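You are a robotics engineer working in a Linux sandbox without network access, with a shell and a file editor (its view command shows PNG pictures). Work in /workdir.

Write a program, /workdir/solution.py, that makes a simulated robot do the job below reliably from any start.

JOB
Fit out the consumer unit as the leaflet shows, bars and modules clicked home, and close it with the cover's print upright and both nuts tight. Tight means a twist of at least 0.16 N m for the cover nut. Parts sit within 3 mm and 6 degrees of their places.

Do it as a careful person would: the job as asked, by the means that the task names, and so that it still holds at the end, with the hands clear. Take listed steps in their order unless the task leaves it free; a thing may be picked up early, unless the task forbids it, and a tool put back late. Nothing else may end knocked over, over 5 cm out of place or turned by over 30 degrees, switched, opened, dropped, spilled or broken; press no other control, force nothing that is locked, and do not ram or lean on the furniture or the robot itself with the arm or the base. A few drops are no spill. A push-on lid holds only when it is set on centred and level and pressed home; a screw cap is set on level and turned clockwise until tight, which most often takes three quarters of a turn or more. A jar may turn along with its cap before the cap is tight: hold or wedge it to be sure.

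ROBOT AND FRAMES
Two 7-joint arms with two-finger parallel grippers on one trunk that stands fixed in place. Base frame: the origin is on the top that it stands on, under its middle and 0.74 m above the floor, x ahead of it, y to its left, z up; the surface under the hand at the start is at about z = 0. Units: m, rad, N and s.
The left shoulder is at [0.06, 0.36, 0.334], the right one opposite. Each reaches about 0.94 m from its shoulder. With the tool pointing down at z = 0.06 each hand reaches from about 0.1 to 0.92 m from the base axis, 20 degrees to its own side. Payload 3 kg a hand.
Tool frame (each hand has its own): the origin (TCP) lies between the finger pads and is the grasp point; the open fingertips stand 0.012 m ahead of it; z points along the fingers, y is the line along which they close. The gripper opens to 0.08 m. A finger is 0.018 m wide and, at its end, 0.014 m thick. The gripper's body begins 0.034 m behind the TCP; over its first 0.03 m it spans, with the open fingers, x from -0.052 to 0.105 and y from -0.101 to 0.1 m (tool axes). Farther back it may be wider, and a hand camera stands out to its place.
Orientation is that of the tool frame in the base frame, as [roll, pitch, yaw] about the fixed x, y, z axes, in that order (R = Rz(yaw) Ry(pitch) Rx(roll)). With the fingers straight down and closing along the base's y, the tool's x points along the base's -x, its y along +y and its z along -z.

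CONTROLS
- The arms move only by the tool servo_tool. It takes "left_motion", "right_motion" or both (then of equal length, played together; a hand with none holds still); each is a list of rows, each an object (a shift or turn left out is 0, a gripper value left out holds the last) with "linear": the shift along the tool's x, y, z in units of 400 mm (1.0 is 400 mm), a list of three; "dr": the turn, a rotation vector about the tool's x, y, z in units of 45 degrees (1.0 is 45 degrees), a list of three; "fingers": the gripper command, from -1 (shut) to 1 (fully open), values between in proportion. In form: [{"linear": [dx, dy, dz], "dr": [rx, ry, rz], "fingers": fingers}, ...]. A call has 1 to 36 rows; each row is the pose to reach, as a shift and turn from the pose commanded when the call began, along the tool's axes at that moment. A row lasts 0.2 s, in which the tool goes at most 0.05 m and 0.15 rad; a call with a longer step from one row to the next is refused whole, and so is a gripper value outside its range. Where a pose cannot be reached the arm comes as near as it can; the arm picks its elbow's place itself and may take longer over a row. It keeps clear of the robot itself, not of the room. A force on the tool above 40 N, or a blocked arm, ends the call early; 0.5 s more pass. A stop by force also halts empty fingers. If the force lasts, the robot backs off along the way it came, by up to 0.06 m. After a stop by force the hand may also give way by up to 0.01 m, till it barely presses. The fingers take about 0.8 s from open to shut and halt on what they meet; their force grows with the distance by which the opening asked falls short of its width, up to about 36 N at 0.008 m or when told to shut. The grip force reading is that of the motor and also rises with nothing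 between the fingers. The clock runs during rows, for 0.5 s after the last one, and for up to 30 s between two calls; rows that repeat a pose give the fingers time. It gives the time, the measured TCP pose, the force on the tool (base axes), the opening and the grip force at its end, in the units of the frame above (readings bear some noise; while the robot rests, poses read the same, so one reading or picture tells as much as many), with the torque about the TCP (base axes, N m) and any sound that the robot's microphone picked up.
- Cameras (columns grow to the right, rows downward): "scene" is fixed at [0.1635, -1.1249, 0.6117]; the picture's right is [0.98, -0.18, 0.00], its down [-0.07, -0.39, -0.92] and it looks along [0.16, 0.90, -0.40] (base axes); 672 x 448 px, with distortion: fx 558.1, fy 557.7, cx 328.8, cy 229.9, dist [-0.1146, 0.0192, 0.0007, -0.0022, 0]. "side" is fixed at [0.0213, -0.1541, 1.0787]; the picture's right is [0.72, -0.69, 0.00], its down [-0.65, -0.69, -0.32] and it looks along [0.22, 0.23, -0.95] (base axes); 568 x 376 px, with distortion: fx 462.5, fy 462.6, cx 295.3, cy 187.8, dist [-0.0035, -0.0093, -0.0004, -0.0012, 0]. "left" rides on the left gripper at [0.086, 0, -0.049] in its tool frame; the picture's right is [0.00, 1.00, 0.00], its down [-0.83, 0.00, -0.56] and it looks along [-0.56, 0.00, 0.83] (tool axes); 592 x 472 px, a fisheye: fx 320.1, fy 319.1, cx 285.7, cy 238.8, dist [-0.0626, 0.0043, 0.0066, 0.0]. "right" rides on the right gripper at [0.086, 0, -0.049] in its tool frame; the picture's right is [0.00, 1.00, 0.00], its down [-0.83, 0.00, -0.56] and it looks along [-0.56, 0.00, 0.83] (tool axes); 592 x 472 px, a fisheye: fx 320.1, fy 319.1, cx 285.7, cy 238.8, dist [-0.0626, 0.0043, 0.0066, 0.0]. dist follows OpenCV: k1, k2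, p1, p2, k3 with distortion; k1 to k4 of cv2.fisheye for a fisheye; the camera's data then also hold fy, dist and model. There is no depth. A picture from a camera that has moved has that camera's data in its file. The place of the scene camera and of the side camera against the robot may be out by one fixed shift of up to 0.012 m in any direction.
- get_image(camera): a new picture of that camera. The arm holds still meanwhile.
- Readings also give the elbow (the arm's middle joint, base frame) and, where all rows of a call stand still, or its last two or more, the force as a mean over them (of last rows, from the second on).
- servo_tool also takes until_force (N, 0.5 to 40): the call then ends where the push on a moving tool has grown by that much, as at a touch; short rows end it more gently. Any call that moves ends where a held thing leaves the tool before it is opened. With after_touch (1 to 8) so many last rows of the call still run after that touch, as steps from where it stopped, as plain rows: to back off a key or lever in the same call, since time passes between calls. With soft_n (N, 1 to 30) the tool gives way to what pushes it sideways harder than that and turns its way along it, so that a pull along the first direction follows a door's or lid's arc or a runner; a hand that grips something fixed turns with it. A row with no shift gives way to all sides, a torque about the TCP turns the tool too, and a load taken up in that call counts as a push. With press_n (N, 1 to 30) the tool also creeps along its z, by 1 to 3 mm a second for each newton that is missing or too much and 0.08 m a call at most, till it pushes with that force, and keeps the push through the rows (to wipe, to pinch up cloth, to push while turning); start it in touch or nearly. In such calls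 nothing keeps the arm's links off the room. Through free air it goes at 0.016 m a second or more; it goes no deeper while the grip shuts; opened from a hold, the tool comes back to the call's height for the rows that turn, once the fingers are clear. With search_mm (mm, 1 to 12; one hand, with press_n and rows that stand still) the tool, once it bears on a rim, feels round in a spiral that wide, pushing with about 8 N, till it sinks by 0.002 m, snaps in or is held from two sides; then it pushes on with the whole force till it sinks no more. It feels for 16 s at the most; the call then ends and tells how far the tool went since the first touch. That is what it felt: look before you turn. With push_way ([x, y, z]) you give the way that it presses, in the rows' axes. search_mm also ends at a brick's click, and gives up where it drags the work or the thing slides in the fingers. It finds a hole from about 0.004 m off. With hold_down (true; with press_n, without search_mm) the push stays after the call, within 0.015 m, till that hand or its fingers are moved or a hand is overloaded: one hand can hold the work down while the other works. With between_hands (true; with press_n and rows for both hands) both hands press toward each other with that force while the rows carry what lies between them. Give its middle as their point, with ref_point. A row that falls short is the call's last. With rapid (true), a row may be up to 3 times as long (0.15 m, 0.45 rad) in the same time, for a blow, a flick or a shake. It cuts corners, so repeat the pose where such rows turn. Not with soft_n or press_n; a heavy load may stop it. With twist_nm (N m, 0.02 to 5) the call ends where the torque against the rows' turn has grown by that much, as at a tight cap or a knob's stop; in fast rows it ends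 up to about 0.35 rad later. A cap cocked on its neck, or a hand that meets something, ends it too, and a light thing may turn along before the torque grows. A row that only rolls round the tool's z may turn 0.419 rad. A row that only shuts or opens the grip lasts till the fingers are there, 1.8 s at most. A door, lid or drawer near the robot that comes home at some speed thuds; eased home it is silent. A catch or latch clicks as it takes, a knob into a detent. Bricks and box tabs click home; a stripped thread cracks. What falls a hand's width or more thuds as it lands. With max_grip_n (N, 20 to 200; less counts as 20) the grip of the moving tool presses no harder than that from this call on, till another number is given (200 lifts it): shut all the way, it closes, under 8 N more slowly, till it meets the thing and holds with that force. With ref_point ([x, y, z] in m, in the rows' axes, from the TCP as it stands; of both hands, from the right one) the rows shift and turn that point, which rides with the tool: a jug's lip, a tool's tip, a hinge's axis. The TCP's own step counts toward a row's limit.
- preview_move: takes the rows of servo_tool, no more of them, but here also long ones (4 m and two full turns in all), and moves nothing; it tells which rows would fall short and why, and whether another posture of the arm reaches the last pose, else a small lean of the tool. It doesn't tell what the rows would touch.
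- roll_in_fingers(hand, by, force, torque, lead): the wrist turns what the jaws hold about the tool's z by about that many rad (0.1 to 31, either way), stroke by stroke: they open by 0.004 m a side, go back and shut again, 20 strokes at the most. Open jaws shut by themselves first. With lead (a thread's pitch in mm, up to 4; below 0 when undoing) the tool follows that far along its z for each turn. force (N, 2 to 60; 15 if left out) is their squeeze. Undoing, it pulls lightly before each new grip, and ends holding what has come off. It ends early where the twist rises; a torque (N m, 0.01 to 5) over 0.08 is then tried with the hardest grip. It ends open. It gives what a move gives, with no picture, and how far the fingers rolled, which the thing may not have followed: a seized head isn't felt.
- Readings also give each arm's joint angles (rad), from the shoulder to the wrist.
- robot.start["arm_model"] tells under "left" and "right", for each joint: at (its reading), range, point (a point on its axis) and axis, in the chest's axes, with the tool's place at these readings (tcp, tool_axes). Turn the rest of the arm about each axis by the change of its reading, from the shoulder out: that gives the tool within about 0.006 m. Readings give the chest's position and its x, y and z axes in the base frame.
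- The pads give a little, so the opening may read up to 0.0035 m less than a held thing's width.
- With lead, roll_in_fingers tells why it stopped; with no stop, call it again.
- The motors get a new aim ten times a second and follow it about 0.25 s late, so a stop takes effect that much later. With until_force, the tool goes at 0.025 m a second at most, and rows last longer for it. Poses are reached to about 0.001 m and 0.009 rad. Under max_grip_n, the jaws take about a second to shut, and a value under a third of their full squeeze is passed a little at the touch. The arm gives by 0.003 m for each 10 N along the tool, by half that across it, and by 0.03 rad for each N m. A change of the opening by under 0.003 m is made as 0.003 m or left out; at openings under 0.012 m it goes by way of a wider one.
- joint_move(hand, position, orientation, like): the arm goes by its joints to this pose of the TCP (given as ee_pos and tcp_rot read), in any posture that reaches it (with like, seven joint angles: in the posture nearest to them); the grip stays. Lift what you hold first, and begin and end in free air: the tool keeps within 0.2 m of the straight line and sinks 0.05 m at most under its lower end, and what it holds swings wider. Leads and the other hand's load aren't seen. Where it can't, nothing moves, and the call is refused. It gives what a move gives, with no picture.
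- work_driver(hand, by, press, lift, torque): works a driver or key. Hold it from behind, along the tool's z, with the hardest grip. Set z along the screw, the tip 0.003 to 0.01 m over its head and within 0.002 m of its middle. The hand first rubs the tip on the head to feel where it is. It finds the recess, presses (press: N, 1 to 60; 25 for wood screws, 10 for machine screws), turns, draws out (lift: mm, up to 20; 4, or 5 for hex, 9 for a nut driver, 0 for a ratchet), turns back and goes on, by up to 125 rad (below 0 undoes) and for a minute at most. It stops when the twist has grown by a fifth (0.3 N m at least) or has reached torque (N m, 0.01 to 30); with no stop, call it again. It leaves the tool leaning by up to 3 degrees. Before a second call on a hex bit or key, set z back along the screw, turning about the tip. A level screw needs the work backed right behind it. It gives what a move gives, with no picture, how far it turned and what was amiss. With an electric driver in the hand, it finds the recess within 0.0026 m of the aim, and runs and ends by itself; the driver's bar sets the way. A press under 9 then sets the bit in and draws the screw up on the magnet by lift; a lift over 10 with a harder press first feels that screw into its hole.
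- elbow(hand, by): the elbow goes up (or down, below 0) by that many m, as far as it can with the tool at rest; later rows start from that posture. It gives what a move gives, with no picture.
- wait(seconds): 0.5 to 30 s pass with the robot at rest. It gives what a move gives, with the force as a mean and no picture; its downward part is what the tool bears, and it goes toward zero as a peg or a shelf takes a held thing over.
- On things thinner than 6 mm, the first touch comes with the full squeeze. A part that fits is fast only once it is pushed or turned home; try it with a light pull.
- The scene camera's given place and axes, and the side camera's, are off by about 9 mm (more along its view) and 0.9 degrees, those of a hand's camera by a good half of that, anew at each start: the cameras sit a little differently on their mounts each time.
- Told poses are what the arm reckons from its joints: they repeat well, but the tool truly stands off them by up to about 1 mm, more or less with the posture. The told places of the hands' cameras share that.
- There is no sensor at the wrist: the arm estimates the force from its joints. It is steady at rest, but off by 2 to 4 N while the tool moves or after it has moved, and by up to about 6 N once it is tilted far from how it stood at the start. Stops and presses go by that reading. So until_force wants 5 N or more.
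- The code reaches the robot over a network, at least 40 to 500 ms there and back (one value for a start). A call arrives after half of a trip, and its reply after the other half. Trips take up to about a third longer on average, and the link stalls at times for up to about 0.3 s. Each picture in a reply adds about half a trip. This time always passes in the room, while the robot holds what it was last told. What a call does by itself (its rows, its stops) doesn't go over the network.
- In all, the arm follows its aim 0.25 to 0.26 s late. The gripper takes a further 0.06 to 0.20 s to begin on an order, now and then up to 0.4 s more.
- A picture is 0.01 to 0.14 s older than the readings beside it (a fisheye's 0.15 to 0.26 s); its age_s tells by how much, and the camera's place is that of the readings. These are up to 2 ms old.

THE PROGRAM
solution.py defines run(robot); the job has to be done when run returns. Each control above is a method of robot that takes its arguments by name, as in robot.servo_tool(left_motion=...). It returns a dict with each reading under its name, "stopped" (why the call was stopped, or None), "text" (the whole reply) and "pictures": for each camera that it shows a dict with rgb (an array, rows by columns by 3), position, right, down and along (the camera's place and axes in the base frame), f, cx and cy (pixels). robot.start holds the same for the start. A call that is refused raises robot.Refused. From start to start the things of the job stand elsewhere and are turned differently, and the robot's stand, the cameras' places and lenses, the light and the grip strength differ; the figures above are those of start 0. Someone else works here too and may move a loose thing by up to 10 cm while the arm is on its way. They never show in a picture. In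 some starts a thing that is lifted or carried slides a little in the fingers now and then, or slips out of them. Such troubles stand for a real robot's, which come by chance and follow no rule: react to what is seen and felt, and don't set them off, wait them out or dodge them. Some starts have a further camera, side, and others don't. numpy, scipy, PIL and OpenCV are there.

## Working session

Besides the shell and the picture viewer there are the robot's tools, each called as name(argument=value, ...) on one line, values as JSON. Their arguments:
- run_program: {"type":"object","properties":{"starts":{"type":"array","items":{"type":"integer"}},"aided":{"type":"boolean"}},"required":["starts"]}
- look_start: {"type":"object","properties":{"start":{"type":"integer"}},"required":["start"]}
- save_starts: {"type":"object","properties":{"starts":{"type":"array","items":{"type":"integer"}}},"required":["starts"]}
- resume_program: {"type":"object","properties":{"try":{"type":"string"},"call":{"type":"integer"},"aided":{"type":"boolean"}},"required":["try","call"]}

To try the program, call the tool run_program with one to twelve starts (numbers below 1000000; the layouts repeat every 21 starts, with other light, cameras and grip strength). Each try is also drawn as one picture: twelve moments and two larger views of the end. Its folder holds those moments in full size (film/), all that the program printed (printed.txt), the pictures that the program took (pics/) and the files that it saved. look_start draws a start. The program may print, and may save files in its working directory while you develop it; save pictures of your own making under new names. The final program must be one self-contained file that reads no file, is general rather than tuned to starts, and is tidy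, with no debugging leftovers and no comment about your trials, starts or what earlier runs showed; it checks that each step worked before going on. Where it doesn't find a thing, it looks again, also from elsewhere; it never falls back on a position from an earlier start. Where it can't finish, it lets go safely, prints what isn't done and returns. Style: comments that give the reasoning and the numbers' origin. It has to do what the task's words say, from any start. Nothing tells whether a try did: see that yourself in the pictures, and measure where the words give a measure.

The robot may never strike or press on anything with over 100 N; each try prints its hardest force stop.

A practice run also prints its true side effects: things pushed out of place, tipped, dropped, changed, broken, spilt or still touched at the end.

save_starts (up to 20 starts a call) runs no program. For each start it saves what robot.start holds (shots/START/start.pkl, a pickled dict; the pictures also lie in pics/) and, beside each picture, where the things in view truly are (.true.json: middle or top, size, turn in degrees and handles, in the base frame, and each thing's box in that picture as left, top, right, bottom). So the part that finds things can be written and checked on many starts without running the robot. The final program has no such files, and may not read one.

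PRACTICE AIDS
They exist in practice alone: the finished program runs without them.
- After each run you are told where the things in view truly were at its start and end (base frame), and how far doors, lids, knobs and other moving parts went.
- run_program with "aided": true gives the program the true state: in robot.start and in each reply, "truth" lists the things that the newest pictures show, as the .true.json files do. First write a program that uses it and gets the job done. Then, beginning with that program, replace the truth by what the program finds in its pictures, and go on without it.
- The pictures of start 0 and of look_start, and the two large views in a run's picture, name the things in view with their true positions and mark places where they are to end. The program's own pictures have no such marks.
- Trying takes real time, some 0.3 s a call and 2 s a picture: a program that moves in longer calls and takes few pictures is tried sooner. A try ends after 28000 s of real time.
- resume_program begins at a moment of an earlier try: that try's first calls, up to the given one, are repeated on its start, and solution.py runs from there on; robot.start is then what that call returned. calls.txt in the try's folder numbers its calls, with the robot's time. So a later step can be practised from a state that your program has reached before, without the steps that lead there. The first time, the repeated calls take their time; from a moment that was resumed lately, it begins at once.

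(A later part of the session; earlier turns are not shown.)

```bash
cd /workdir; cat src/h_survey.py
```

```text
# ---------------------------------------------------------------- looking round

CAMERA, GAZE = np.array([0.086, 0, -0.049]), np.array([-0.56, 0, 0.83])  # in the tool frame, as the robot's data give them
AREA = (0.08, -0.70), (0.68, 0.70)  # the part of the table that the hands can work on
# Camera places for the left arm (mirrored for the right): each spot of AREA is seen from at least three.
LOOKOUTS = [(0.40, 0.10), (0.22, 0.08), (0.25, 0.27), (0.42, 0.30), (0.44, 0.50), (0.24, 0.50)]


def viewpoint(target, distance, yaw, lean):
    R = downward(yaw, lean)
    return pose(np.asarray(target) - R @ (CAMERA + distance * GAZE), R)


def look_from(arm, poses):
    """A view from the first of some poses that the arm can get to."""
    for T in poses:
        if arm.ranked(T, arm.burden()):
            arm.travel_to(T)
            return arm.look()
    raise NoWay(f'the {arm.side} arm cannot get to a place to look from')


def look_down(arm, x, y, height=0.33):
    """With the camera's side toward the arm's own base and leaning by 34 degrees, the camera looks straight down."""
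    inward = np.arctan2(arm.chain.shoulder[1] - y, arm.chain.shoulder[0] - x)
    return look_from(arm, (viewpoint((x, y, height + dz), 0, inward + swing * DEG, lean * DEG)
                           for dz in (0, 0.06) for lean in (30, 15, 45) for swing in (0, 45, -45)))


def find_unit(cell):
    """The strip and the pockets make the unit unmistakable. The least blue part of a view is wood: a first white."""
    for arm, x, y in ((cell.left, 0.34, 0.05), (cell.left, 0.34, 0.3), (cell.right, 0.34, -0.05), (cell.right, 0.34, -0.3)):
        arm.take_over()
        view = look_down(arm, x, y, 0.38)
        colours = view.rgb[view.clear > 0]
        blueness = colours[:, 2] / (colours[:, 0] + 1)
        arm.white = np.median(colours[blueness < np.percentile(blueness, 40)], axis=0) / PAINT['wood']
        view.correct(arm.mount, arm.white)
        T = next(Plan([view], (0.1, y - 0.35), (0.62, y + 0.35)).candidates(SHAPES['unit'], WORLD, cell.furniture()[2:4]))[1]
        T, support = fit([view], SHAPES['unit'], T, [], (0.008, 0.008, 0.008, 0.01, 0.01, 0.05), (7, 5, 3, 2))
        if support > 0.6:
            cell.unit = flat(*T[:2, 3], yaw_of(T))
            return view
    raise Trouble('the consumer unit is nowhere to be seen')


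def floor_colour(view, unit):
    """The colour of the case's floor, in the free lanes on both sides of the rail."""
    points = np.array([(x, y, 15) for x in range(-110, 111, 5) for y in (-40, -35, -30, 30, 35, 40)]) * MM
    pixels = view.project(apply(unit, points))[None]
    return np.median(sample(view.rgb, pixels)[sample(view.clear, pixels) > 0], axis=0)


def calibrate(arm):
    """Find how the camera sits on the hand: the unit must come out level and in one place from every side."""
    cell, shape = arm.cell, SHAPES['unit']
    middle, yaw = apply(cell.unit, (0, 0, 0.02)), yaw_of(cell.unit)
    views = [look_from(arm, (viewpoint(middle, distance + far, yaw + (side + swing) * DEG, lean * DEG)
                             for far in (0, 0.04, 0.08) for swing in (0, 20, -20)))
             for side, distance, lean in ((0, 0.21, 0), (-45, 0.27, 30), (-90, 0.21, 5), (-135, 0.27, 30), (180, 0.21, 0))]
    for needed, span in ((2, 18), (3, 6), (4, 3)):
        steps = np.arange(-span, span + 1, 3)
        arm.white = np.median([floor_colour(view, cell.unit) for view in views], axis=0)
        sights = []
        for view in views:
            view.correct(arm.mount, arm.white)
            T = scan([view], shape, cell.unit, [], grid(steps, steps, steps[::2], yaw=(-1, 1)), 4)
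            T, support = fit([view], shape, T, [], [0.006] * 3 + [0.02] * 3, (7, 5, 3, 2, 1.5))
            if support > 0.7:
                sights.append((view.told, inv(view.T) @ T))
        if len(sights) < needed:
            raise Trouble(f'the {arm.side} camera does not see the unit well enough')

        def misses(v):
            # The arm's poses are good to about 0.5 mm and 0.004 rad; the mount is off by about 6 mm and 0.01 rad.
            off = [untwist(inv(cell.unit @ flat(*v[6:])) @ told @ twist(v[:6]) @ seen) for told, seen in sights]
            return np.r_[(np.array(off) / ([0.0005] * 3 + [0.004] * 3)).ravel(), v[:6] / ([0.006] * 3 + [0.01] * 3)]

        v = least_squares(misses, np.zeros(9), loss='soft_l1', x_scale=0.001).x
        arm.mount, cell.unit = twist(v[:6]), cell.unit @ flat(*v[6:])
    return views


def looks_down(arm, places, height=0.33):
    """Views from those of some places that the arm can get to."""
    views = []
    for x, y in places:
        with contextlib.suppress(NoWay):
            views.append(look_down(arm, x, y, height))
    return views


def sweep(arm, shift=0.0):
    return looks_down(arm, [(x + shift, (y + shift) * np.sign(arm.chain.shoulder[1])) for x, y in LOOKOUTS])


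WANTED = ['cover', 'neutral', 'earth'] + [colour for colour, _ in ROW] + ['comb', 'inlet', 'inlet', 'nut', 'nut']
ON_TABLE = (0.004, 0.004, 0.0007, 0.004, 0.004, 0.1)  # how far a thing that stands on the table may be off


def best_views(views, T, count=3):
    """The nearest views that show a place."""
    shown = [v for v in views if sample(v.clear, v.project(T[None, None, :3, 3]))[0, 0] > 0.5]
    return sorted(shown, key=lambda v: np.linalg.norm(v.eye - T[:3, 3]))[:count]


def refine(views, shape, T, others, span=4.5):
    """The exact pose of a thing on the table near T, and the share of its edges that the views have there."""
    frame, steps = pose(apply(T, shape.centre)), np.arange(-span, span + 0.1, 1.5)
    T = scan(views, shape, T, others, grid(steps, steps, yaw=range(-9, 10, 3)), 2.5, frame)
    return fit(views, shape, T, others, ON_TABLE, (3, 2, 1.5), pose(apply(T, shape.centre)))


def take_stock(cell, views, area=AREA):
    """Add to the known things those that are still missing and that the views show."""
    plan = Plan(views, *area)
    for kind in dict.fromkeys(WANTED):
        count = missing(cell).count(kind)
        shape, found = SHAPES[kind], []
        rest = laid_flat(shape, WORLD)
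        taken = cell.furniture()[1:] + [s.bounds(T) for s, T in cell.scene() if s is not SHAPES['holder']]
        for score, T in itertools.islice(plan.candidates(shape, rest, taken), 25 if count else 0):
            chosen = apart(found)[:count]
            if score < 0.4 or (len(chosen) == count and score < 0.88 * min(f[1] for f in chosen)):
                break
            T, support = refine(best_views(views, T), shape, T, cell.scene())
            alone = all(np.linalg.norm((T - t.T)[:3, 3]) > 0.013 for t in cell.loose())
            if support > (0.5 if kind == 'nut' else 0.55) and alone:
                found.append((score * support, score, T))
        cell.things += [Thing(kind, T) for *_, T in apart(found)[:count]]


def apart(found):
    """Of findings (merit, ..., pose) for one place, only the best."""
    kept = []
    for finding in sorted(found, key=lambda f: -f[0]):
        if all(np.linalg.norm(finding[-1][:2, 3] - other[-1][:2, 3]) > 0.018 for other in kept):
            kept.append(finding)
    return kept


def missing(cell):
    return [kind for kind in dict.fromkeys(WANTED)
            for _ in range(WANTED.count(kind) - sum(t.kind == kind for t in cell.things))]


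def find_leaflet(cell, views):
    """Measure where the leaflet stands behind the unit: the hands pass close by, and it is easily pushed away."""
    foot = cell.unit @ flat(0, 0.16, 90 * DEG)
    views = sorted(views, key=lambda view: np.linalg.norm(view.eye - foot[:3, 3]))[:6]
    shifts = grid(range(-45, 46, 5), range(-100, 101, 5), yaw=range(-9, 10))
    T = scan(views, LEAFLET, foot @ LEANING, cell.scene(), shifts, 4, foot)
    T, support = fit(views, LEAFLET, T, cell.scene(), ON_TABLE, (4, 3, 2), foot)
    debug(f'leaflet {support:.2f}', inv(foot) @ T @ inv(LEANING))
    if support > 0.6:
        cell.leaflet = T


def survey(cell):
    find_leaflet(cell, [find_unit(cell)])
    views = []
    for arm in cell.arms:
        arm.take_over()
        calibrate(arm)
        views += sweep(arm)
    take_stock(cell, views)
    cell.things += [Thing('holder', t.T) for t in cell.things if t.kind == 'comb']
    find_leaflet(cell, views)
    cell.note_table()


# ---------------------------------------------------------------- looking for what has gone

def lookalikes(kind):
    """The modules that differ from one only by their noses."""
    return [other for other in MODULES if kind in MODULES and SHAPES[other].size[0] == SHAPES[kind].size[0]]


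def identify(cell, views, module):
    """Tell the kind and the way round of a standing module by the colours on its nose. True if it was mistaken."""
    spots, sights = apply(module.T, grid(range(-6, 7, 2), range(-20, 21, 2), (NOSE,))[:, :3]), []
    for view in views if module.kind in MODULES and module.T[2, 2] > 0.9 else ():
        pixels, distances = view.project(spots), np.linalg.norm(spots - view.eye, axis=1)
        rays = view.rays(pixels)
        bare = view.shows(pixels) & (trace(cell.scene(without=module) + [view.hand], view, rays)[0] > distances)
        if bare.mean() > 0.9 and distances[0] < 0.33:
            sights.append((view, rays[bare], sample(view.tones, pixels[None, bare])[0]))

    def score(guess):
        kind, T = guess
        like = [resemblance(tones, trace([(SHAPES[kind], T)], view, rays)[2]).mean() for view, rays, tones in sights]
        return np.mean(like) - {'blank': 0.2, 'black': 0.05}.get(kind, 0)  # blur makes every colour greyer

    if not sights:
        return False
    best = max(itertools.product(lookalikes(module.kind), (module.T, module.T @ flat(0, 0, np.pi))), key=score)
    mistaken = score(best) > score((module.kind, module.T)) + 0.02
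    if mistaken:
        debug(f'identify {module.kind} {score((module.kind, module.T)):.2f} as {best[0]} {score(best):.2f}')
        module.kind, module.T = best
        share_names(cell)
    return mistaken


def share_names(cell):
    """On their sides the modules look alike, so a fallen one gives up its name to one that stands."""
    for thing in [t for t in cell.things if t.fallen]:
        free = [kind for kind in lookalikes(thing.kind) if kind in missing(cell)]
        if free and sum(t.kind == thing.kind for t in cell.things) > WANTED.count(thing.kind):
            thing.kind = free[0]


def check_things(cell, views, but=None):
    """Forget those loose things that the views should show and do not."""
    for thing in [t for t in cell.loose() if t is not but]:
        near, others = best_views(views, thing.T), cell.scene(without=thing)
        edges = [e for e in (Edges(view, thing.shape, thing.T, others) for view in near) if len(e.points) > 15]
        if len(edges) > 1 and max(e.support(thing.T[None])[0] for e in edges) < 0.7:
            T, support = refine(near, thing.shape, thing.T, others)
            debug(f'check {thing.kind} {support:.2f}', inv(thing.T) @ T)
            if support > (0.4 if thing.kind == 'nut' or thing.fallen else 0.6):  # brass stands out little from the wood
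                thing.T = T
                identify(cell, near, thing)
            elif np.linalg.norm(near[0].eye[:2] - thing.T[:2, 3]) < 0.25:
                cell.things.remove(thing)


def paints_of(kinds):
    """The paints that cover most of some things, and None, since their colours change with the way they lie."""
    return {None} | {p for shape in map(SHAPES.get, kinds)
                     for p in shape.paint[shape.bulky & (shape.half.max(axis=1) > 0.2 * shape.size.max())]}


def suspects(cell, views, area):
    """Where to look closer, as (middle, half width): at patches in the colour of what is missing, and, because grey
    on grey hardly shows from afar, at the unit."""
    windows = [Window(view, cell.backdrop(), view.eye * [1, 1, 0], 0.32, 2 * MM) for view in views]
    ground = Ground(cell.scene(), *area)
    covered = cv2.GaussianBlur(ground.covered(windows, paints_of(missing(cell))), (0, 0), 1.5)
    places = ground.points.reshape(-1, 3)
    x, y, _ = np.abs(apply(inv(cell.unit), places)).T
    covered = covered.ravel() * (x < (TABLE_END - 10) * MM) * ((x > 0.14) | (y > 0.085))
    found = [(0.1, apply(cell.unit, (0, 0, 0.04)), 0.18)] * bool((ground.height > 0.012).any())
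    while len(found) < 4 and covered.max() > 0.04:
        peak = places[covered.argmax()]
        near = np.linalg.norm(places - peak, axis=1) < 0.08
        found.append((covered.max(), np.average(places[near], axis=0, weights=np.maximum(covered[near], 0) ** 2), 0.1))
        covered[near] = 0
    debug('suspects ' + ' '.join(f'{f[0]:.2f} {f[1].round(2)}' for f in found))
    return [f[1:] for f in sorted(found, key=lambda f: -f[0])]


def look_round(arm, middle, distance):
    """Slanted views of a place from all sides that an arm can get to."""
    views = []
    arm.take_over()
    for yaw in (np.arange(0, 360, 72) + np.random.uniform(-36, 36)) * DEG:  # a second round gives new views
        with contextlib.suppress(NoWay):
            views.append(look_from(arm, (viewpoint(middle, distance + far, yaw + swing * DEG, lean * DEG)
                                         for far in (0, 0.05) for lean in (0, 12) for swing in (0, 20, -20))))
    return views


def settled(views, thing, others):
    """A thing that lies nearly flat on the table lies exactly so."""
    shape, T = thing.shape, thing.T
    if thing.kind == 'nut':  # round, so its x may as well be level
        T = T @ flat(0, 0, -np.arctan2(T[2, 0], T[2, 1]))
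    if thing.kind == 'inlet' and T[2, 2] < 0:  # its top and its underside are alike
        T = T @ pose(shape.centre, turn(0, np.pi)) @ pose(-shape.centre)
    level = laid_flat(shape, T)
    if face_of(shape, T) is None and np.abs(shape.wire(T) - shape.wire(level)).max() > 3.5 * MM:
        return T
    return fit(views, shape, level, others, ON_TABLE, (3, 2, 1.5), pose(apply(level, shape.centre)))[0]


def examine(cell, views, middle, half, hints):
    """Add the one missing thing that best explains close views of a place, in any pose. False if none does."""
    half += 0.12 * ('cover' in missing(cell))
    windows = [Window(view, cell.backdrop(), middle, half, max(MM, half / 150)) for view in views]
    ground, found = Ground(cell.scene(), middle[:2] - half, middle[:2] + half), []
    doubtful = [t.kind for t in cell.things if t.fallen and set(lookalikes(t.kind)) & set(missing(cell))]
    for kind in dict.fromkeys(missing(cell) + doubtful):
        near = [T for T in [t.T for t in hints if t.kind == kind] + [cell.goals[kind]]
                if np.linalg.norm(T[:3, 3] - middle) < half]
        worth, support, T = best_pose(SHAPES[kind], views, windows, ground, cell.scene(), paints_of([kind]), near)
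        debug(f'examine {kind} {worth:.2f} {support:.2f} {apply(T, SHAPES[kind].centre).round(3)} {T[2, :3].round(2)}')
        if support > 0.5 and worth > (0.8 if support > 0.88 else 1):  # grey on grey shows only by its edges
            found.append((worth, Thing(kind, T)))
    if found:
        thing = max(found, key=lambda f: f[0])[1]
        thing.T = settled(views, thing, cell.scene())
        cell.things.append(thing)
        identify(cell, views, thing)
        share_names(cell)
    return bool(found)


def search(cell, views, area, lost=()):
    """Look closely wherever some views hint at a missing thing. From afar a thing on its side may pass for one that
    stands, so what is found so is only returned as hints."""
    check_things(cell, views)
    count = len(cell.things)
    take_stock(cell, views, area)
    cell.things, hints = cell.things[:count], cell.things[count:]
    places = [(apply(t.T, t.shape.centre), 0.1) for t in hints] + (suspects(cell, views, area) if missing(cell) else [])
    done = []
    for middle, half in places + [(np.r_[np.clip(t.T[:2, 3], *AREA), 0.02], 0.1) for t in lost]:
        if missing(cell) and all(np.linalg.norm((middle - other)[:2]) > 0.05 for other in done):
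            done.append(middle)
            arm = cell.left if middle[1] > 0 else cell.right
            close = look_round(arm, middle, 0.14 + 0.8 * half + 0.1 * ('cover' in missing(cell)))
            check_things(cell, close)
            for _ in range(5):
                if len(close) < 2 or not missing(cell) or not examine(cell, close, middle, half, [*hints, *lost]):
                    break
                check_things(cell, close, but=cell.things[-1])
    return hints


def search_table(cell, lost):
    """Look for what is missing: round the places where things were lost, then all over the table from new places."""
    for thing in lost:
        if missing(cell):
            x, y = np.clip(thing.T[:2, 3], *AREA)
            arm = cell.left if y > 0 else cell.right
            arm.take_over()
            places = [(max(x + dx, 0.25), y + dy) for dx, dy in ((0.05, 0), (-0.03, 0.07), (-0.03, -0.07))]
            search(cell, looks_down(arm, places, 0.3), np.clip([(x - 0.2, y - 0.2), (x + 0.2, y + 0.2)], *AREA), [thing])
    hints = []
    for shift in (0.03, -0.02):
        views = []
        for arm in cell.arms if missing(cell) else ():
            arm.take_over()
            views += sweep(arm, shift)
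        if views:
            hints = search(cell, views, AREA)
    for thing in hints:  # a close look was of no help
        if thing.kind in missing(cell) and all(np.linalg.norm((thing.T - t.T)[:3, 3]) > 0.018 for t in cell.loose()):
            cell.things.append(thing)


def find_again(cell, kind):
    """Search till all things of a kind are known, since one that is lost may lie where the next is to go."""
    for _ in range(4):
        if cell.clock > PATIENCE:
            raise Hopeless('the job has taken far too long')
        lost, cell.lost = cell.lost, []
        if lost or kind in missing(cell):
            search_table(cell, lost)
            cell.lost = [t for t in lost if t.kind == kind and kind in missing(cell)]
        if any(t.fallen for t in cell.things):  # this may hide or be the missing one
            return
    if not cell.loose(kind):
        raise Hopeless(f'no loose {kind} is to be seen')
```

```bash
cd /workdir; cat src/i_grasp.py src/i_turn.py
```

```text
# ---------------------------------------------------------------- choosing a grasp

RELEASE = 5 * MM  # how much wider than a thing the jaws open to let go of it in a tight place
TOW_GAP = 2.5 * MM  # kept between a hand that tows and all else
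DIP = 9  # degrees by which the comb goes in aslant


class Grasp:
    """The tool's pose G in a thing's frame, the thing's width there and the opening to come with."""

    def __init__(self, cost, G, width, opening, seats=False, held=None):
        self.cost, self.G, self.width, self.opening = cost, G, width, opening
        self.seats = seats  # the thing may go home in this grasp, if there is room for the hand
        self.held = inv(G) if held is None else held


def from_above(cost, point, yaw, lean, width, opening, seats=True, skew=0):
    """A grasp given in mm and degrees. Jaws that close askew turn the thing into line."""
    G, aligned = (pose(np.array(point) * MM, downward(angle * DEG, lean * DEG)) for angle in (yaw + skew, yaw))
    return Grasp(cost, G, width * MM, opening * MM, seats, inv(aligned))


def grasps(kind):
    """Ways to hold a thing, the plainest first. The odd ones serve only to move it out of a corner."""
    found = []
    for yaw, lean in itertools.product((0, 180), (0, 15, -15, 30, -30, 45, -45, 60, -60)):
        cost = 0.6 * abs(lean)
        aside = np.sin(lean * DEG) * (1 if yaw else -1)  # how far the hand leans over to the thing's right
        drop = 12 * np.cos(lean * DEG) + 9 * abs(aside)  # the fingers' lowest corner below the TCP
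        if kind in MODULES:
            # By the nose, 3 mm above the shoulders, with the fingers clear of the neighbour on the left.
            wide = kind in ('red', 'yellow')
            x = 3 * (not wide) + 7 * aside
            found.append(from_above(cost, (x, 0, SHOULDER + 3 + drop), yaw, lean, 45, 58, -0.1 < aside < 0.6))
            if abs(lean) > 40:
                x = np.sign(aside) * (8 + 9 * wide)
                found.append(from_above(cost + 5, (x, 0, SHOULDER + 2 + drop), yaw, lean, 45, 58, False))
            width = 35.6 if wide else 17.6
            found += [from_above(40 + cost + 0.3 * abs(y), (0, y, z), yaw + 90, lean, width, width + 12, False)
                      for y, z in ((0, 58), (15, 58), (-15, 58), (30, 38), (-30, 38))]
        elif kind in BARS and abs(lean) <= 30:
            # Low on the plastic, or by the brass where the hand must stay high. Off the middle a bar would droop.
            found += [from_above(cost, (0, 0, 4.5 + drop), yaw, lean, 14, 28),
                      from_above(cost + 20, (0, 0, 15.5 + drop), yaw, lean, 8, 22)]
        elif kind == 'inlet':
            for skew in (0, 25, -25):
                found += [from_above(cost + abs(skew), (0, 0, 12 + drop), yaw, lean, 13.6, 28 + 0.5 * abs(skew),
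                                     skew == 0 and abs(lean) <= 30, skew),
                          from_above(cost + 15 + 1.5 * abs(skew), (0, 0, 12 + drop), yaw + 90, lean, 30.4, 46,
                                     False, 0.6 * skew)]
        elif kind == 'comb' and lean == 0:
            # Near one end and by the top 7 mm, so that the far end dips when the hand is upright.
            found += [from_above(0, (end * 38, 0, 26), yaw, end * DIP * (1 if yaw else -1), 8, 24) for end in (-1, 1)]
        elif kind == 'cover' and abs(lean) <= 30:
            found += [from_above(cost, (0, y, COVER_TOP + 2.5 + drop), yaw, lean, 12, 30) for y in (-60, 60)]
        elif kind == 'nut' and abs(lean) <= 30:
            found += [from_above(cost, (0, 0, 10.5 + drop), yaw + swing, lean, 19.5, 34, lean == 0)
                      for swing in range(0, 180, 30)]
    return sorted(found, key=lambda g: g.cost)


def hand_gap(poses, opening, solids):
    poses = np.array(poses)
    return box_gap(carry_balls(poses[:, :3, :3], poses[:, :3, 3], balls(HAND_BALLS + finger_balls(opening))), solids)


def access(arm, T, opening, solids, load, margin=0.002, straight=False, own=()):
    """The best way down to the tool pose T and up again: (cost, posture above, pose above), or None.

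    `load` are points of what the hand brings or takes, in the tool frame, and `own` its boxes as it lies.
    A `straight` way is upright.
    """
    def load_gap(P):
        return box_gap(carry_balls(P[None, :3, :3], P[None, :3, 3], load), solids)[0]

    def cramped(P):
        return hand_gap([P], opening, solids) < margin or (own and hand_gap([P], opening, own) < 0.0005)

    def snags(way):
        """The balls leave out the fingertips' inner corners, which may catch on the thing on a slanted way."""
        corners = apply(T, [(x, side * opening / 2, 0.012) for x in (-0.009, 0, 0.009) for side in (-1, 1)])
        passed = corners + np.arange(0, 0.045, 0.0015)[:, None, None] * way / way[2]
        gaps = box_gap(np.dstack([passed, np.zeros(passed.shape[:2])]), own)
        return gaps.min() < min(gaps[0] - 0.0005, 0.002)

    fingers, sunk = balls(finger_balls(opening)), min(load_gap(T), 0)
    if cramped(T) or (own and arm.has_failed_at(T)):
        return None
    outward = (T[:3, 3] - arm.chain.shoulder) * [1, 1, 0]
    ways = [UP] if straight else [UP, UP - 0.7 * T[:3, 2], UP - 4 * T[:3, 2], UP + 0.6 * outward / np.linalg.norm(outward)]
    options, tried = arm.ranked(T, fingers, low=True), []
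    for cost, start in options:
        # From a much twisted posture the servo swings the elbow back, and the tool strays meanwhile.
        twisted = abs(start[2]) + abs(wrap(start[4], np.pi)) > 1.6
        if twisted or len(tried) > 3 or any(np.abs(start - q).max() < 0.3 for q in tried):
            continue
        tried.append(start)
        for way in ways:
            q = start
            if any(cramped(moved(T, way / way[2] * rise)) for rise in (0.0075, 0.0225)) or (own and snags(way)):
                continue
            for rise in np.arange(0.015, 0.25, 0.015):
                above = moved(T, way / way[2] * rise)
                q = arm.chain.follow(q, above)
                if arm.spare(q[None], fingers, low=True)[0] < 0 or cramped(above) or load_gap(above) < sunk - 0.001:
                    break
                if rise > 0.055 and arm.spare(q[None], np.r_[fingers, load])[0] > 0.002:
                    return cost + 5 * (way is not UP), q, above
    return None


class Choice:
    """An arm and a grasp for a thing, with the way to it."""

    def __init__(self, cost, arm, grasp, way):
        self.cost, self.arm, self.grasp, self.posture, self.above = cost, arm, grasp, way[1], way[2]


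def twins(kind, T):
    """The poses in which a thing looks and works the same."""
    count = {'nut': 12, 'neutral': 2, 'earth': 2, 'inlet': 2, 'comb': 2}.get(kind, 1)
    return [T @ flat(0, 0, 2 * np.pi * i / count) for i in range(count)]


def delivery(arm, thing, held, width, goals, margin=-0.0005):
    """The best way to bring a held thing down to one of some goals: (cost, posture above, pose above, goal), or None."""
    solids, load = arm.cell.solids(without=thing), thing.shape.wire(held)
    ways = []
    for goal in goals:
        way = access(arm, goal @ inv(held), width, solids, np.zeros((1, 4)), margin, straight=True)
        if way and hand_gap([goal @ inv(held)], width + RELEASE, solids) > margin:
            q, above = way[1:]
            for _ in range(10):
                if arm.spare(q[None], np.r_[balls(finger_balls(width)), load])[0] > 0.002:
                    ways.append((way[0], q, above, goal))
                    break
                above = raised(above, 0.015)
                q = arm.chain.follow(q, above)
    return min(ways, key=lambda w: w[0], default=None)


def choose(cell, thing, T, goal=None, limit=np.inf):
    """The best grasp on a thing at T; with a goal, one in which it can also go home there."""
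    solids, own, best = cell.solids(without=thing), thing.shape.solids(T), None
    for grasp in grasps(thing.kind):
        if grasp.cost > (best.cost if best else limit) - 8:
            break
        for arm in cell.arms if goal is None or grasp.seats else ():
            way = access(arm, T @ grasp.G, grasp.opening, solids, thing.shape.wire(grasp.held), own=own)
            home = way and (goal is None and (0,) or delivery(arm, thing, grasp.held, grasp.width, twins(thing.kind, goal)))
            if home:
                cost = grasp.cost + way[0] + home[0] + 20 * np.linalg.norm(T[:2, 3] - arm.chain.shoulder[:2])
                if cost < (best.cost if best else limit):
                    best = Choice(cost, arm, grasp, way)
    return best


# ---------------------------------------------------------------- towing what cannot be grasped where it lies

def arcs(T, ahead):
    """Ways for a bar to glide along its own length (`ahead` is 1 or -1) while it turns, as lists of poses."""
    for length, bend in itertools.product(np.arange(0.03, 0.2, 0.03), np.arange(-75, 76, 15) * DEG):
        count = int(length / 0.01)
        half = flat(0, 0, bend / count / 2)
        if abs(bend) < length / 0.07:  # in a tighter curve the end would be dragged sideways
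            yield list(itertools.accumulate([half @ pose((ahead * 0.01, 0, 0)) @ half] * count, np.matmul, initial=T))


def slides(T, middle, clear):
    """The shortest ways, in steps of 7 mm and 7 degrees about its middle, on which a thing at T can slide through `clear`
    poses. One in 27 is enough to choose from."""
    paths, front, own = {(0, 0, 0): [T]}, [(0, 0, 0)], inv(middle) @ T
    for _ in range(21):
        steps = {node: last for last in sorted(front, key=lambda last: -np.dot(last, last))
                 for node in itertools.product(*((i - 1, i, i + 1) for i in last)) if node not in paths and abs(node[2]) < 10}
        poses = np.array([middle @ flat(7 * MM * x, 7 * MM * y, 7 * DEG * yaw) @ own for x, y, yaw in steps] + [T])
        for (node, last), P, free in zip(steps.items(), poses, clear(poses)):
            paths[node] = paths[last] + [P] if free else None
        front = [node for node in steps if paths[node]]
    return [path for node, path in paths.items() if path and any(node) and not any(i % 3 for i in node)]


def top_spots(thing):
    """Level poses on top of a thing's main body, with x along it: in its middle and, if it is long, near its ends."""
    body, half = max(thing.shape.solids(thing.T), key=lambda box: box[1].prod())
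    along, spots = body[:3, half.argmax()] * half.max(), []
    for share in (0, -0.8, 0.8) if half.max() > 0.02 else (0,):
        above = body[:3, 3] + share * along + UP
        depth = thing.shape.cast(apply(inv(thing.T), above), -thing.T[2:3, :3])[0][0]
        spots.append(pose(above - depth * UP, turn(2, np.arctan2(along[1], along[0]))))
    return spots


def fingerholds(cell, thing, spots, solids):
    """Ways to set the shut fingertips on some spots, best first: (cost, arm, the tool's pose on the thing, way down)."""
    found = []
    # The fingertips' edges are 9 mm off the tool's axis and 12 mm ahead of the TCP. The lower one goes on the spot;
    # at a slight lean either will do.
    edges = [(lean, 0.009 * np.sign(lean)) for lean in (55, 50, 45, 35, 20, 0, -20, -30, -40)] + [(12, -0.009), (-12, 0.009)]
    for spot, yaw, (lean, edge) in itertools.product(spots, range(0, 360, 15), edges):
        T = spot @ pose(R=downward(yaw * DEG, lean * DEG)) @ pose((edge, 0, -0.012))
        hand = apply(T, balls(HAND_BALLS)[:, :3])
        from_bases = min(np.linalg.norm(hand[:, :2] - arm.chain.shoulder[:2], axis=1).min() for arm in cell.arms)
        if from_bases < 0.105 or hand_gap([raised(T, 0.005)], SHUT, thing.shape.solids(thing.T)) < 0:
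            continue
        for arm in cell.arms:
            way = not arm.has_failed_at(T) and access(arm, T, SHUT, solids, np.zeros((1, 4)), TOW_GAP)
            if way:
                found.append((way[0] + 0.3 * abs(lean) + 0.3 * abs(yaw % 180 - 90), arm, inv(thing.T) @ T, way))
    return sorted(found, key=lambda hold: hold[0])


def glide_plans(cell, thing, useful):
    """Beside an arm's base, the leaflet or the unit there may be no room for the hand's long side. Fingertips on a
    thing's top can tow it elsewhere, best to a pose for which `useful` holds.

    Yields (arm, the tool's pose on the thing, way down, the thing's poses), the most promising first.
    """
    solids, spots = cell.solids(without=thing), top_spots(thing)
    near = [s for s in solids[1:] if box_gap(np.r_[spots[0][:3, 3], 0.3][None], [s]) < 0]
    bases = np.array([arm.chain.shoulder[:2] for arm in cell.arms])

    def room(poses, points=thing.shape.wire(WORLD)[::3]):
        points = carry_balls(poses[:, :3, :3], poses[:, :3, 3], points)
        from_bases = np.linalg.norm(points[..., None, :2] - bases, axis=-1).min(axis=(1, 2)) - 0.075
        return np.minimum.reduce([from_bases] + [box_gap(points, [s]) for s in near])

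    def clear(poses):
        """No nearer to other things, nor to the table's edge, than is safe or than the thing already is."""
        poses = np.array([thing.T, *poses])
        inside = np.array([cv2.pointPolygonTest(cell.table, tuple(map(float, T[:2, 3])), True) for T in poses])
        gaps = room(poses)
        return ((gaps > min(gaps[0] - MM, (2 if thing.fallen else 8) * MM)) & (inside >= min(inside[0] - 0.01, 0.02)))[1:]

    def merit(path):
        """The hand that takes the thing across its length will reach 100 mm to both sides."""
        end, side = np.array(path[-1:]), [(0, y, 0.035) for y in (-0.1, -0.05, 0, 0.05, 0.1)]
        free = [room(end, np.c_[apply(inv(thing.T) @ spot, side), np.zeros(5)])[0] for spot in spots]
        return min(free[0], 0.075) + min(max(free), 0.03) + 0.5 * min(room(end)[0], 0.03) - 0.0005 * len(path)

    if thing.kind in BARS and not thing.fallen:  # only lengthwise and by its front end, or it would topple
        groups = [([thing.T @ pose((ahead * 0.03, 0, 0.022))], [path for path in arcs(thing.T, ahead) if clear(path).all()])
                  for ahead in (-1, 1)]
    else:
        groups = [(spots, slides(thing.T, spots[0], clear))]
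    ends = []
    for places, paths in groups:
        holds = fingerholds(cell, thing, places, solids)
        ends += [(path, holds) for path in paths if holds]
    ends.sort(key=lambda end: -merit(end[0]))
    # If no hold lasts all the way to a useful pose, the rest is done with another.
    for choosy, share in ((True, 1), (True, 0.6), (True, 0.3), (False, 1)):
        for path, holds in ends[:100]:
            part = path[:max(int(share * len(path)), 3)]
            tows = (hold for hold in holds if hand_gap(part @ hold[2], SHUT, solids).min() > TOW_GAP
                    and all(hold[1].clear_along(hold[3][1], [hold[3][2], *(part @ hold[2])], SHUT)))
            tow = next(tows, None)
            if tow and (not choosy or useful(laid_flat(thing.shape, path[-1]))):
                yield tow[1:] + (part,)


# ---------------------------------------------------------------- standing up what has fallen

@functools.lru_cache
def pinches(kind):
    """Every way to close the jaws on two parallel faces of a thing: tool poses, widths, and the areas that the pads get."""
    shape, found = SHAPES[kind], []
    pad = np.array(list(itertools.product(range(-8, 9, 2), range(-7, 12, 2))))
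    finger = np.array(list(itertools.product(np.arange(-10.5, 11, 3), np.arange(-22.5, 14, 3))))
    for axis in range(3):
        # The thing's near and far surfaces along the closing axis, on a 1 mm grid across it.
        frame = np.roll(np.eye(3), axis - 1, axis=0)
        half = np.abs(frame.T) @ shape.size / 2 / MM
        x, z = np.meshgrid(np.arange(-100, 101), np.arange(-100, 101), indexing='ij')
        starts = shape.centre + np.c_[x.ravel(), 0 * x.ravel(), z.ravel()] * MM @ frame.T
        faces = [1 - shape.cast(starts + s * frame[:, 1], np.tile(-s * frame[:, 1], (len(starts), 1)))[0].reshape(x.shape)
                 for s in (1, -1)]
        ticks = (np.r_[-np.arange(3, h + 10, 3), np.arange(0, h + 10, 3)] for h in half[[0, 2]])
        places = np.array(list(itertools.product(*ticks)))
        for R in turn(1, np.arange(0, 360, 15) * DEG):
            under = [np.round(places[:, None] + part @ R[::2, ::2].T).astype(int) + 100 for part in (pad, finger)]
            pads, fingers = ([face[spots[..., 0], spots[..., 1]] for face in faces] for spots in under)
            outer = [np.maximum(p.max(axis=1), f.max(axis=1)) for p, f in zip(pads, fingers)]
            touch = [p > o[:, None] - 0.4 * MM for p, o in zip(pads, outer)]
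            # Pads that bear on different spots would twist the thing out.
            area = np.minimum(np.minimum(*(t.sum(axis=1) for t in touch)), 3 * (touch[0] & touch[1]).sum(axis=1) + 6) * 4
            width = outer[0] + outer[1]
            for i in np.flatnonzero((area >= 12) & (width < 0.069) & (width > 0.006)):
                middle = shape.centre + frame @ (places[i, 0] * MM, (outer[0][i] - outer[1][i]) / 2, places[i, 1] * MM)
                found += [(pose(middle, frame @ R @ turn(2, flip)), width[i], area[i]) for flip in (0, np.pi)]
    return [np.array(column) for column in zip(*found)]


def over_table(tools, openings):
    """The room under the hand: for the corners of its fingertips exactly, for the rest less 3 mm to spare, and for the
    wrist (47 mm in radius, 192 mm behind the TCP) above the loose things."""
    x, y, z, height = tools[:, 2].T
    tips = height + 0.012 * z - 0.009 * np.abs(x) - (openings / 2 + 0.014) * np.abs(y)
    body = carry_balls(tools[:, :3, :3], tools[:, :3, 3], balls(HAND_BALLS))
    wrist = height - 0.192 * z - 0.047 - LOOSE_TOP * MM - ROOM_GAP
    return np.minimum.reduce([tips, (body[..., 2] - body[..., 3]).min(axis=1) - 0.003, wrist])


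def resting_poses(kind):
    """(turnings still needed, slant, pose) for the ways to set a thing down: on a face, though not on the comb's teeth,
    or 15 degrees aslant if it is squat enough to right itself."""
    shape, found = SHAPES[kind], []
    for left, R in list(zip(TURNINGS[kind], FACES))[kind == 'comb':5]:
        size = np.abs(R) @ shape.size
        found += [(left, abs(slant), shape.resting(turn(axis, slant * DEG) @ R))
                  for axis, slant in ((0, 0), (0, 15), (0, -15), (1, 15), (1, -15))
                  if left < 3 and (not slant or size[1 - axis] > 0.55 * size[2])]
    return sorted(found, key=lambda rest: rest[:2])


def turnings(cell, thing, T, most=2):
    """Yields, best first, (choice, turnings left, resting pose): how to take a thing that lies at T, and how it can be
    set down in that grasp. Leaning one way to take it and the other way to set it down turns it by a quarter."""
    G, width, area = pinches(thing.kind)
    tools, opening = T @ G, np.minimum(width + 0.014, OPEN)
    lean, roll = np.arccos(np.clip(-tools[:, 2, 2], -1, 1)) / DEG, np.arcsin(np.abs(tools[:, 2, 1]).clip(0, 1)) / DEG
    usable = np.flatnonzero((roll < 40) & (over_table(tools, opening) > 0.0012))
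    # A thing droops where its weight has a long lever on a small patch of the pads.
    lever = np.linalg.norm((tools[:, :3, 3] - apply(T, thing.shape.centre))[:, :2], axis=1) / MM
    cost = 0.25 * lean + 0.3 * roll + (100 + 4 * lever) / np.sqrt(np.minimum(area, 200))
    solids, own = cell.solids(without=thing), thing.shape.solids(T)
    near = [s for s in solids[1:] if box_gap(np.r_[T[:3, 3], 0.26][None], [s]) < 0] + own
    for part in np.array_split(usable, len(usable) // 200 + 1):
        for same in [part[width[part].round(3) == size] for size in np.unique(width[part].round(3))]:
            sizes = opening[same[0]] - np.array([0, 0.008])  # in a tight place the jaws come less wide
            gaps = np.array([hand_gap(tools[same], size, near) for size in sizes]) / MM
            gap, opening[same] = gaps.max(axis=0), sizes[(gaps[1] > gaps[0]) * (gaps[0] < 2) * 1]
            cost[same] += np.where(gap > 0.7, 4 * np.clip(5 - gap, 0, 5), np.inf)
    options, face = [], face_of(thing.shape, T)
    for left, slant, rest in resting_poses(thing.kind):
        there = rest @ G[usable]
        fits = (np.abs(there[:, 2, 1]) < 0.01) & (over_table(there, opening[usable]) > 0.002)
        totals = cost[usable] + 70 * left + slant + 0.25 * np.arccos(np.clip(-there[:, 2, 2], -1, 1)) / DEG
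        totals += 200 * (face is not None and left >= TURNINGS[thing.kind][face])  # merely moving it is the last resort
        options += [(total, i, left, rest)
                    for total, i in zip(totals[fits], usable[fits]) if np.isfinite(total) and left <= most]
    tried = collections.Counter()
    for total, i, left, rest in sorted(options, key=lambda o: o[0]):
        for arm in sorted(cell.arms, key=lambda arm: np.linalg.norm(arm.chain.shoulder - T[:3, 3])):
            key = arm.side, G[i, :3, :3].round(2).tobytes(), left
            tried[key] += 1
            if tried[key] in (1, 6):
                grasp = Grasp(cost[i], G[i], width[i], opening[i])
                way = access(arm, tools[i], opening[i], solids, thing.shape.wire(grasp.held), 0.0005, own=own)
                if way:
                    tried[key] = 6
                    yield Choice(total, arm, grasp, way), left, rest
```

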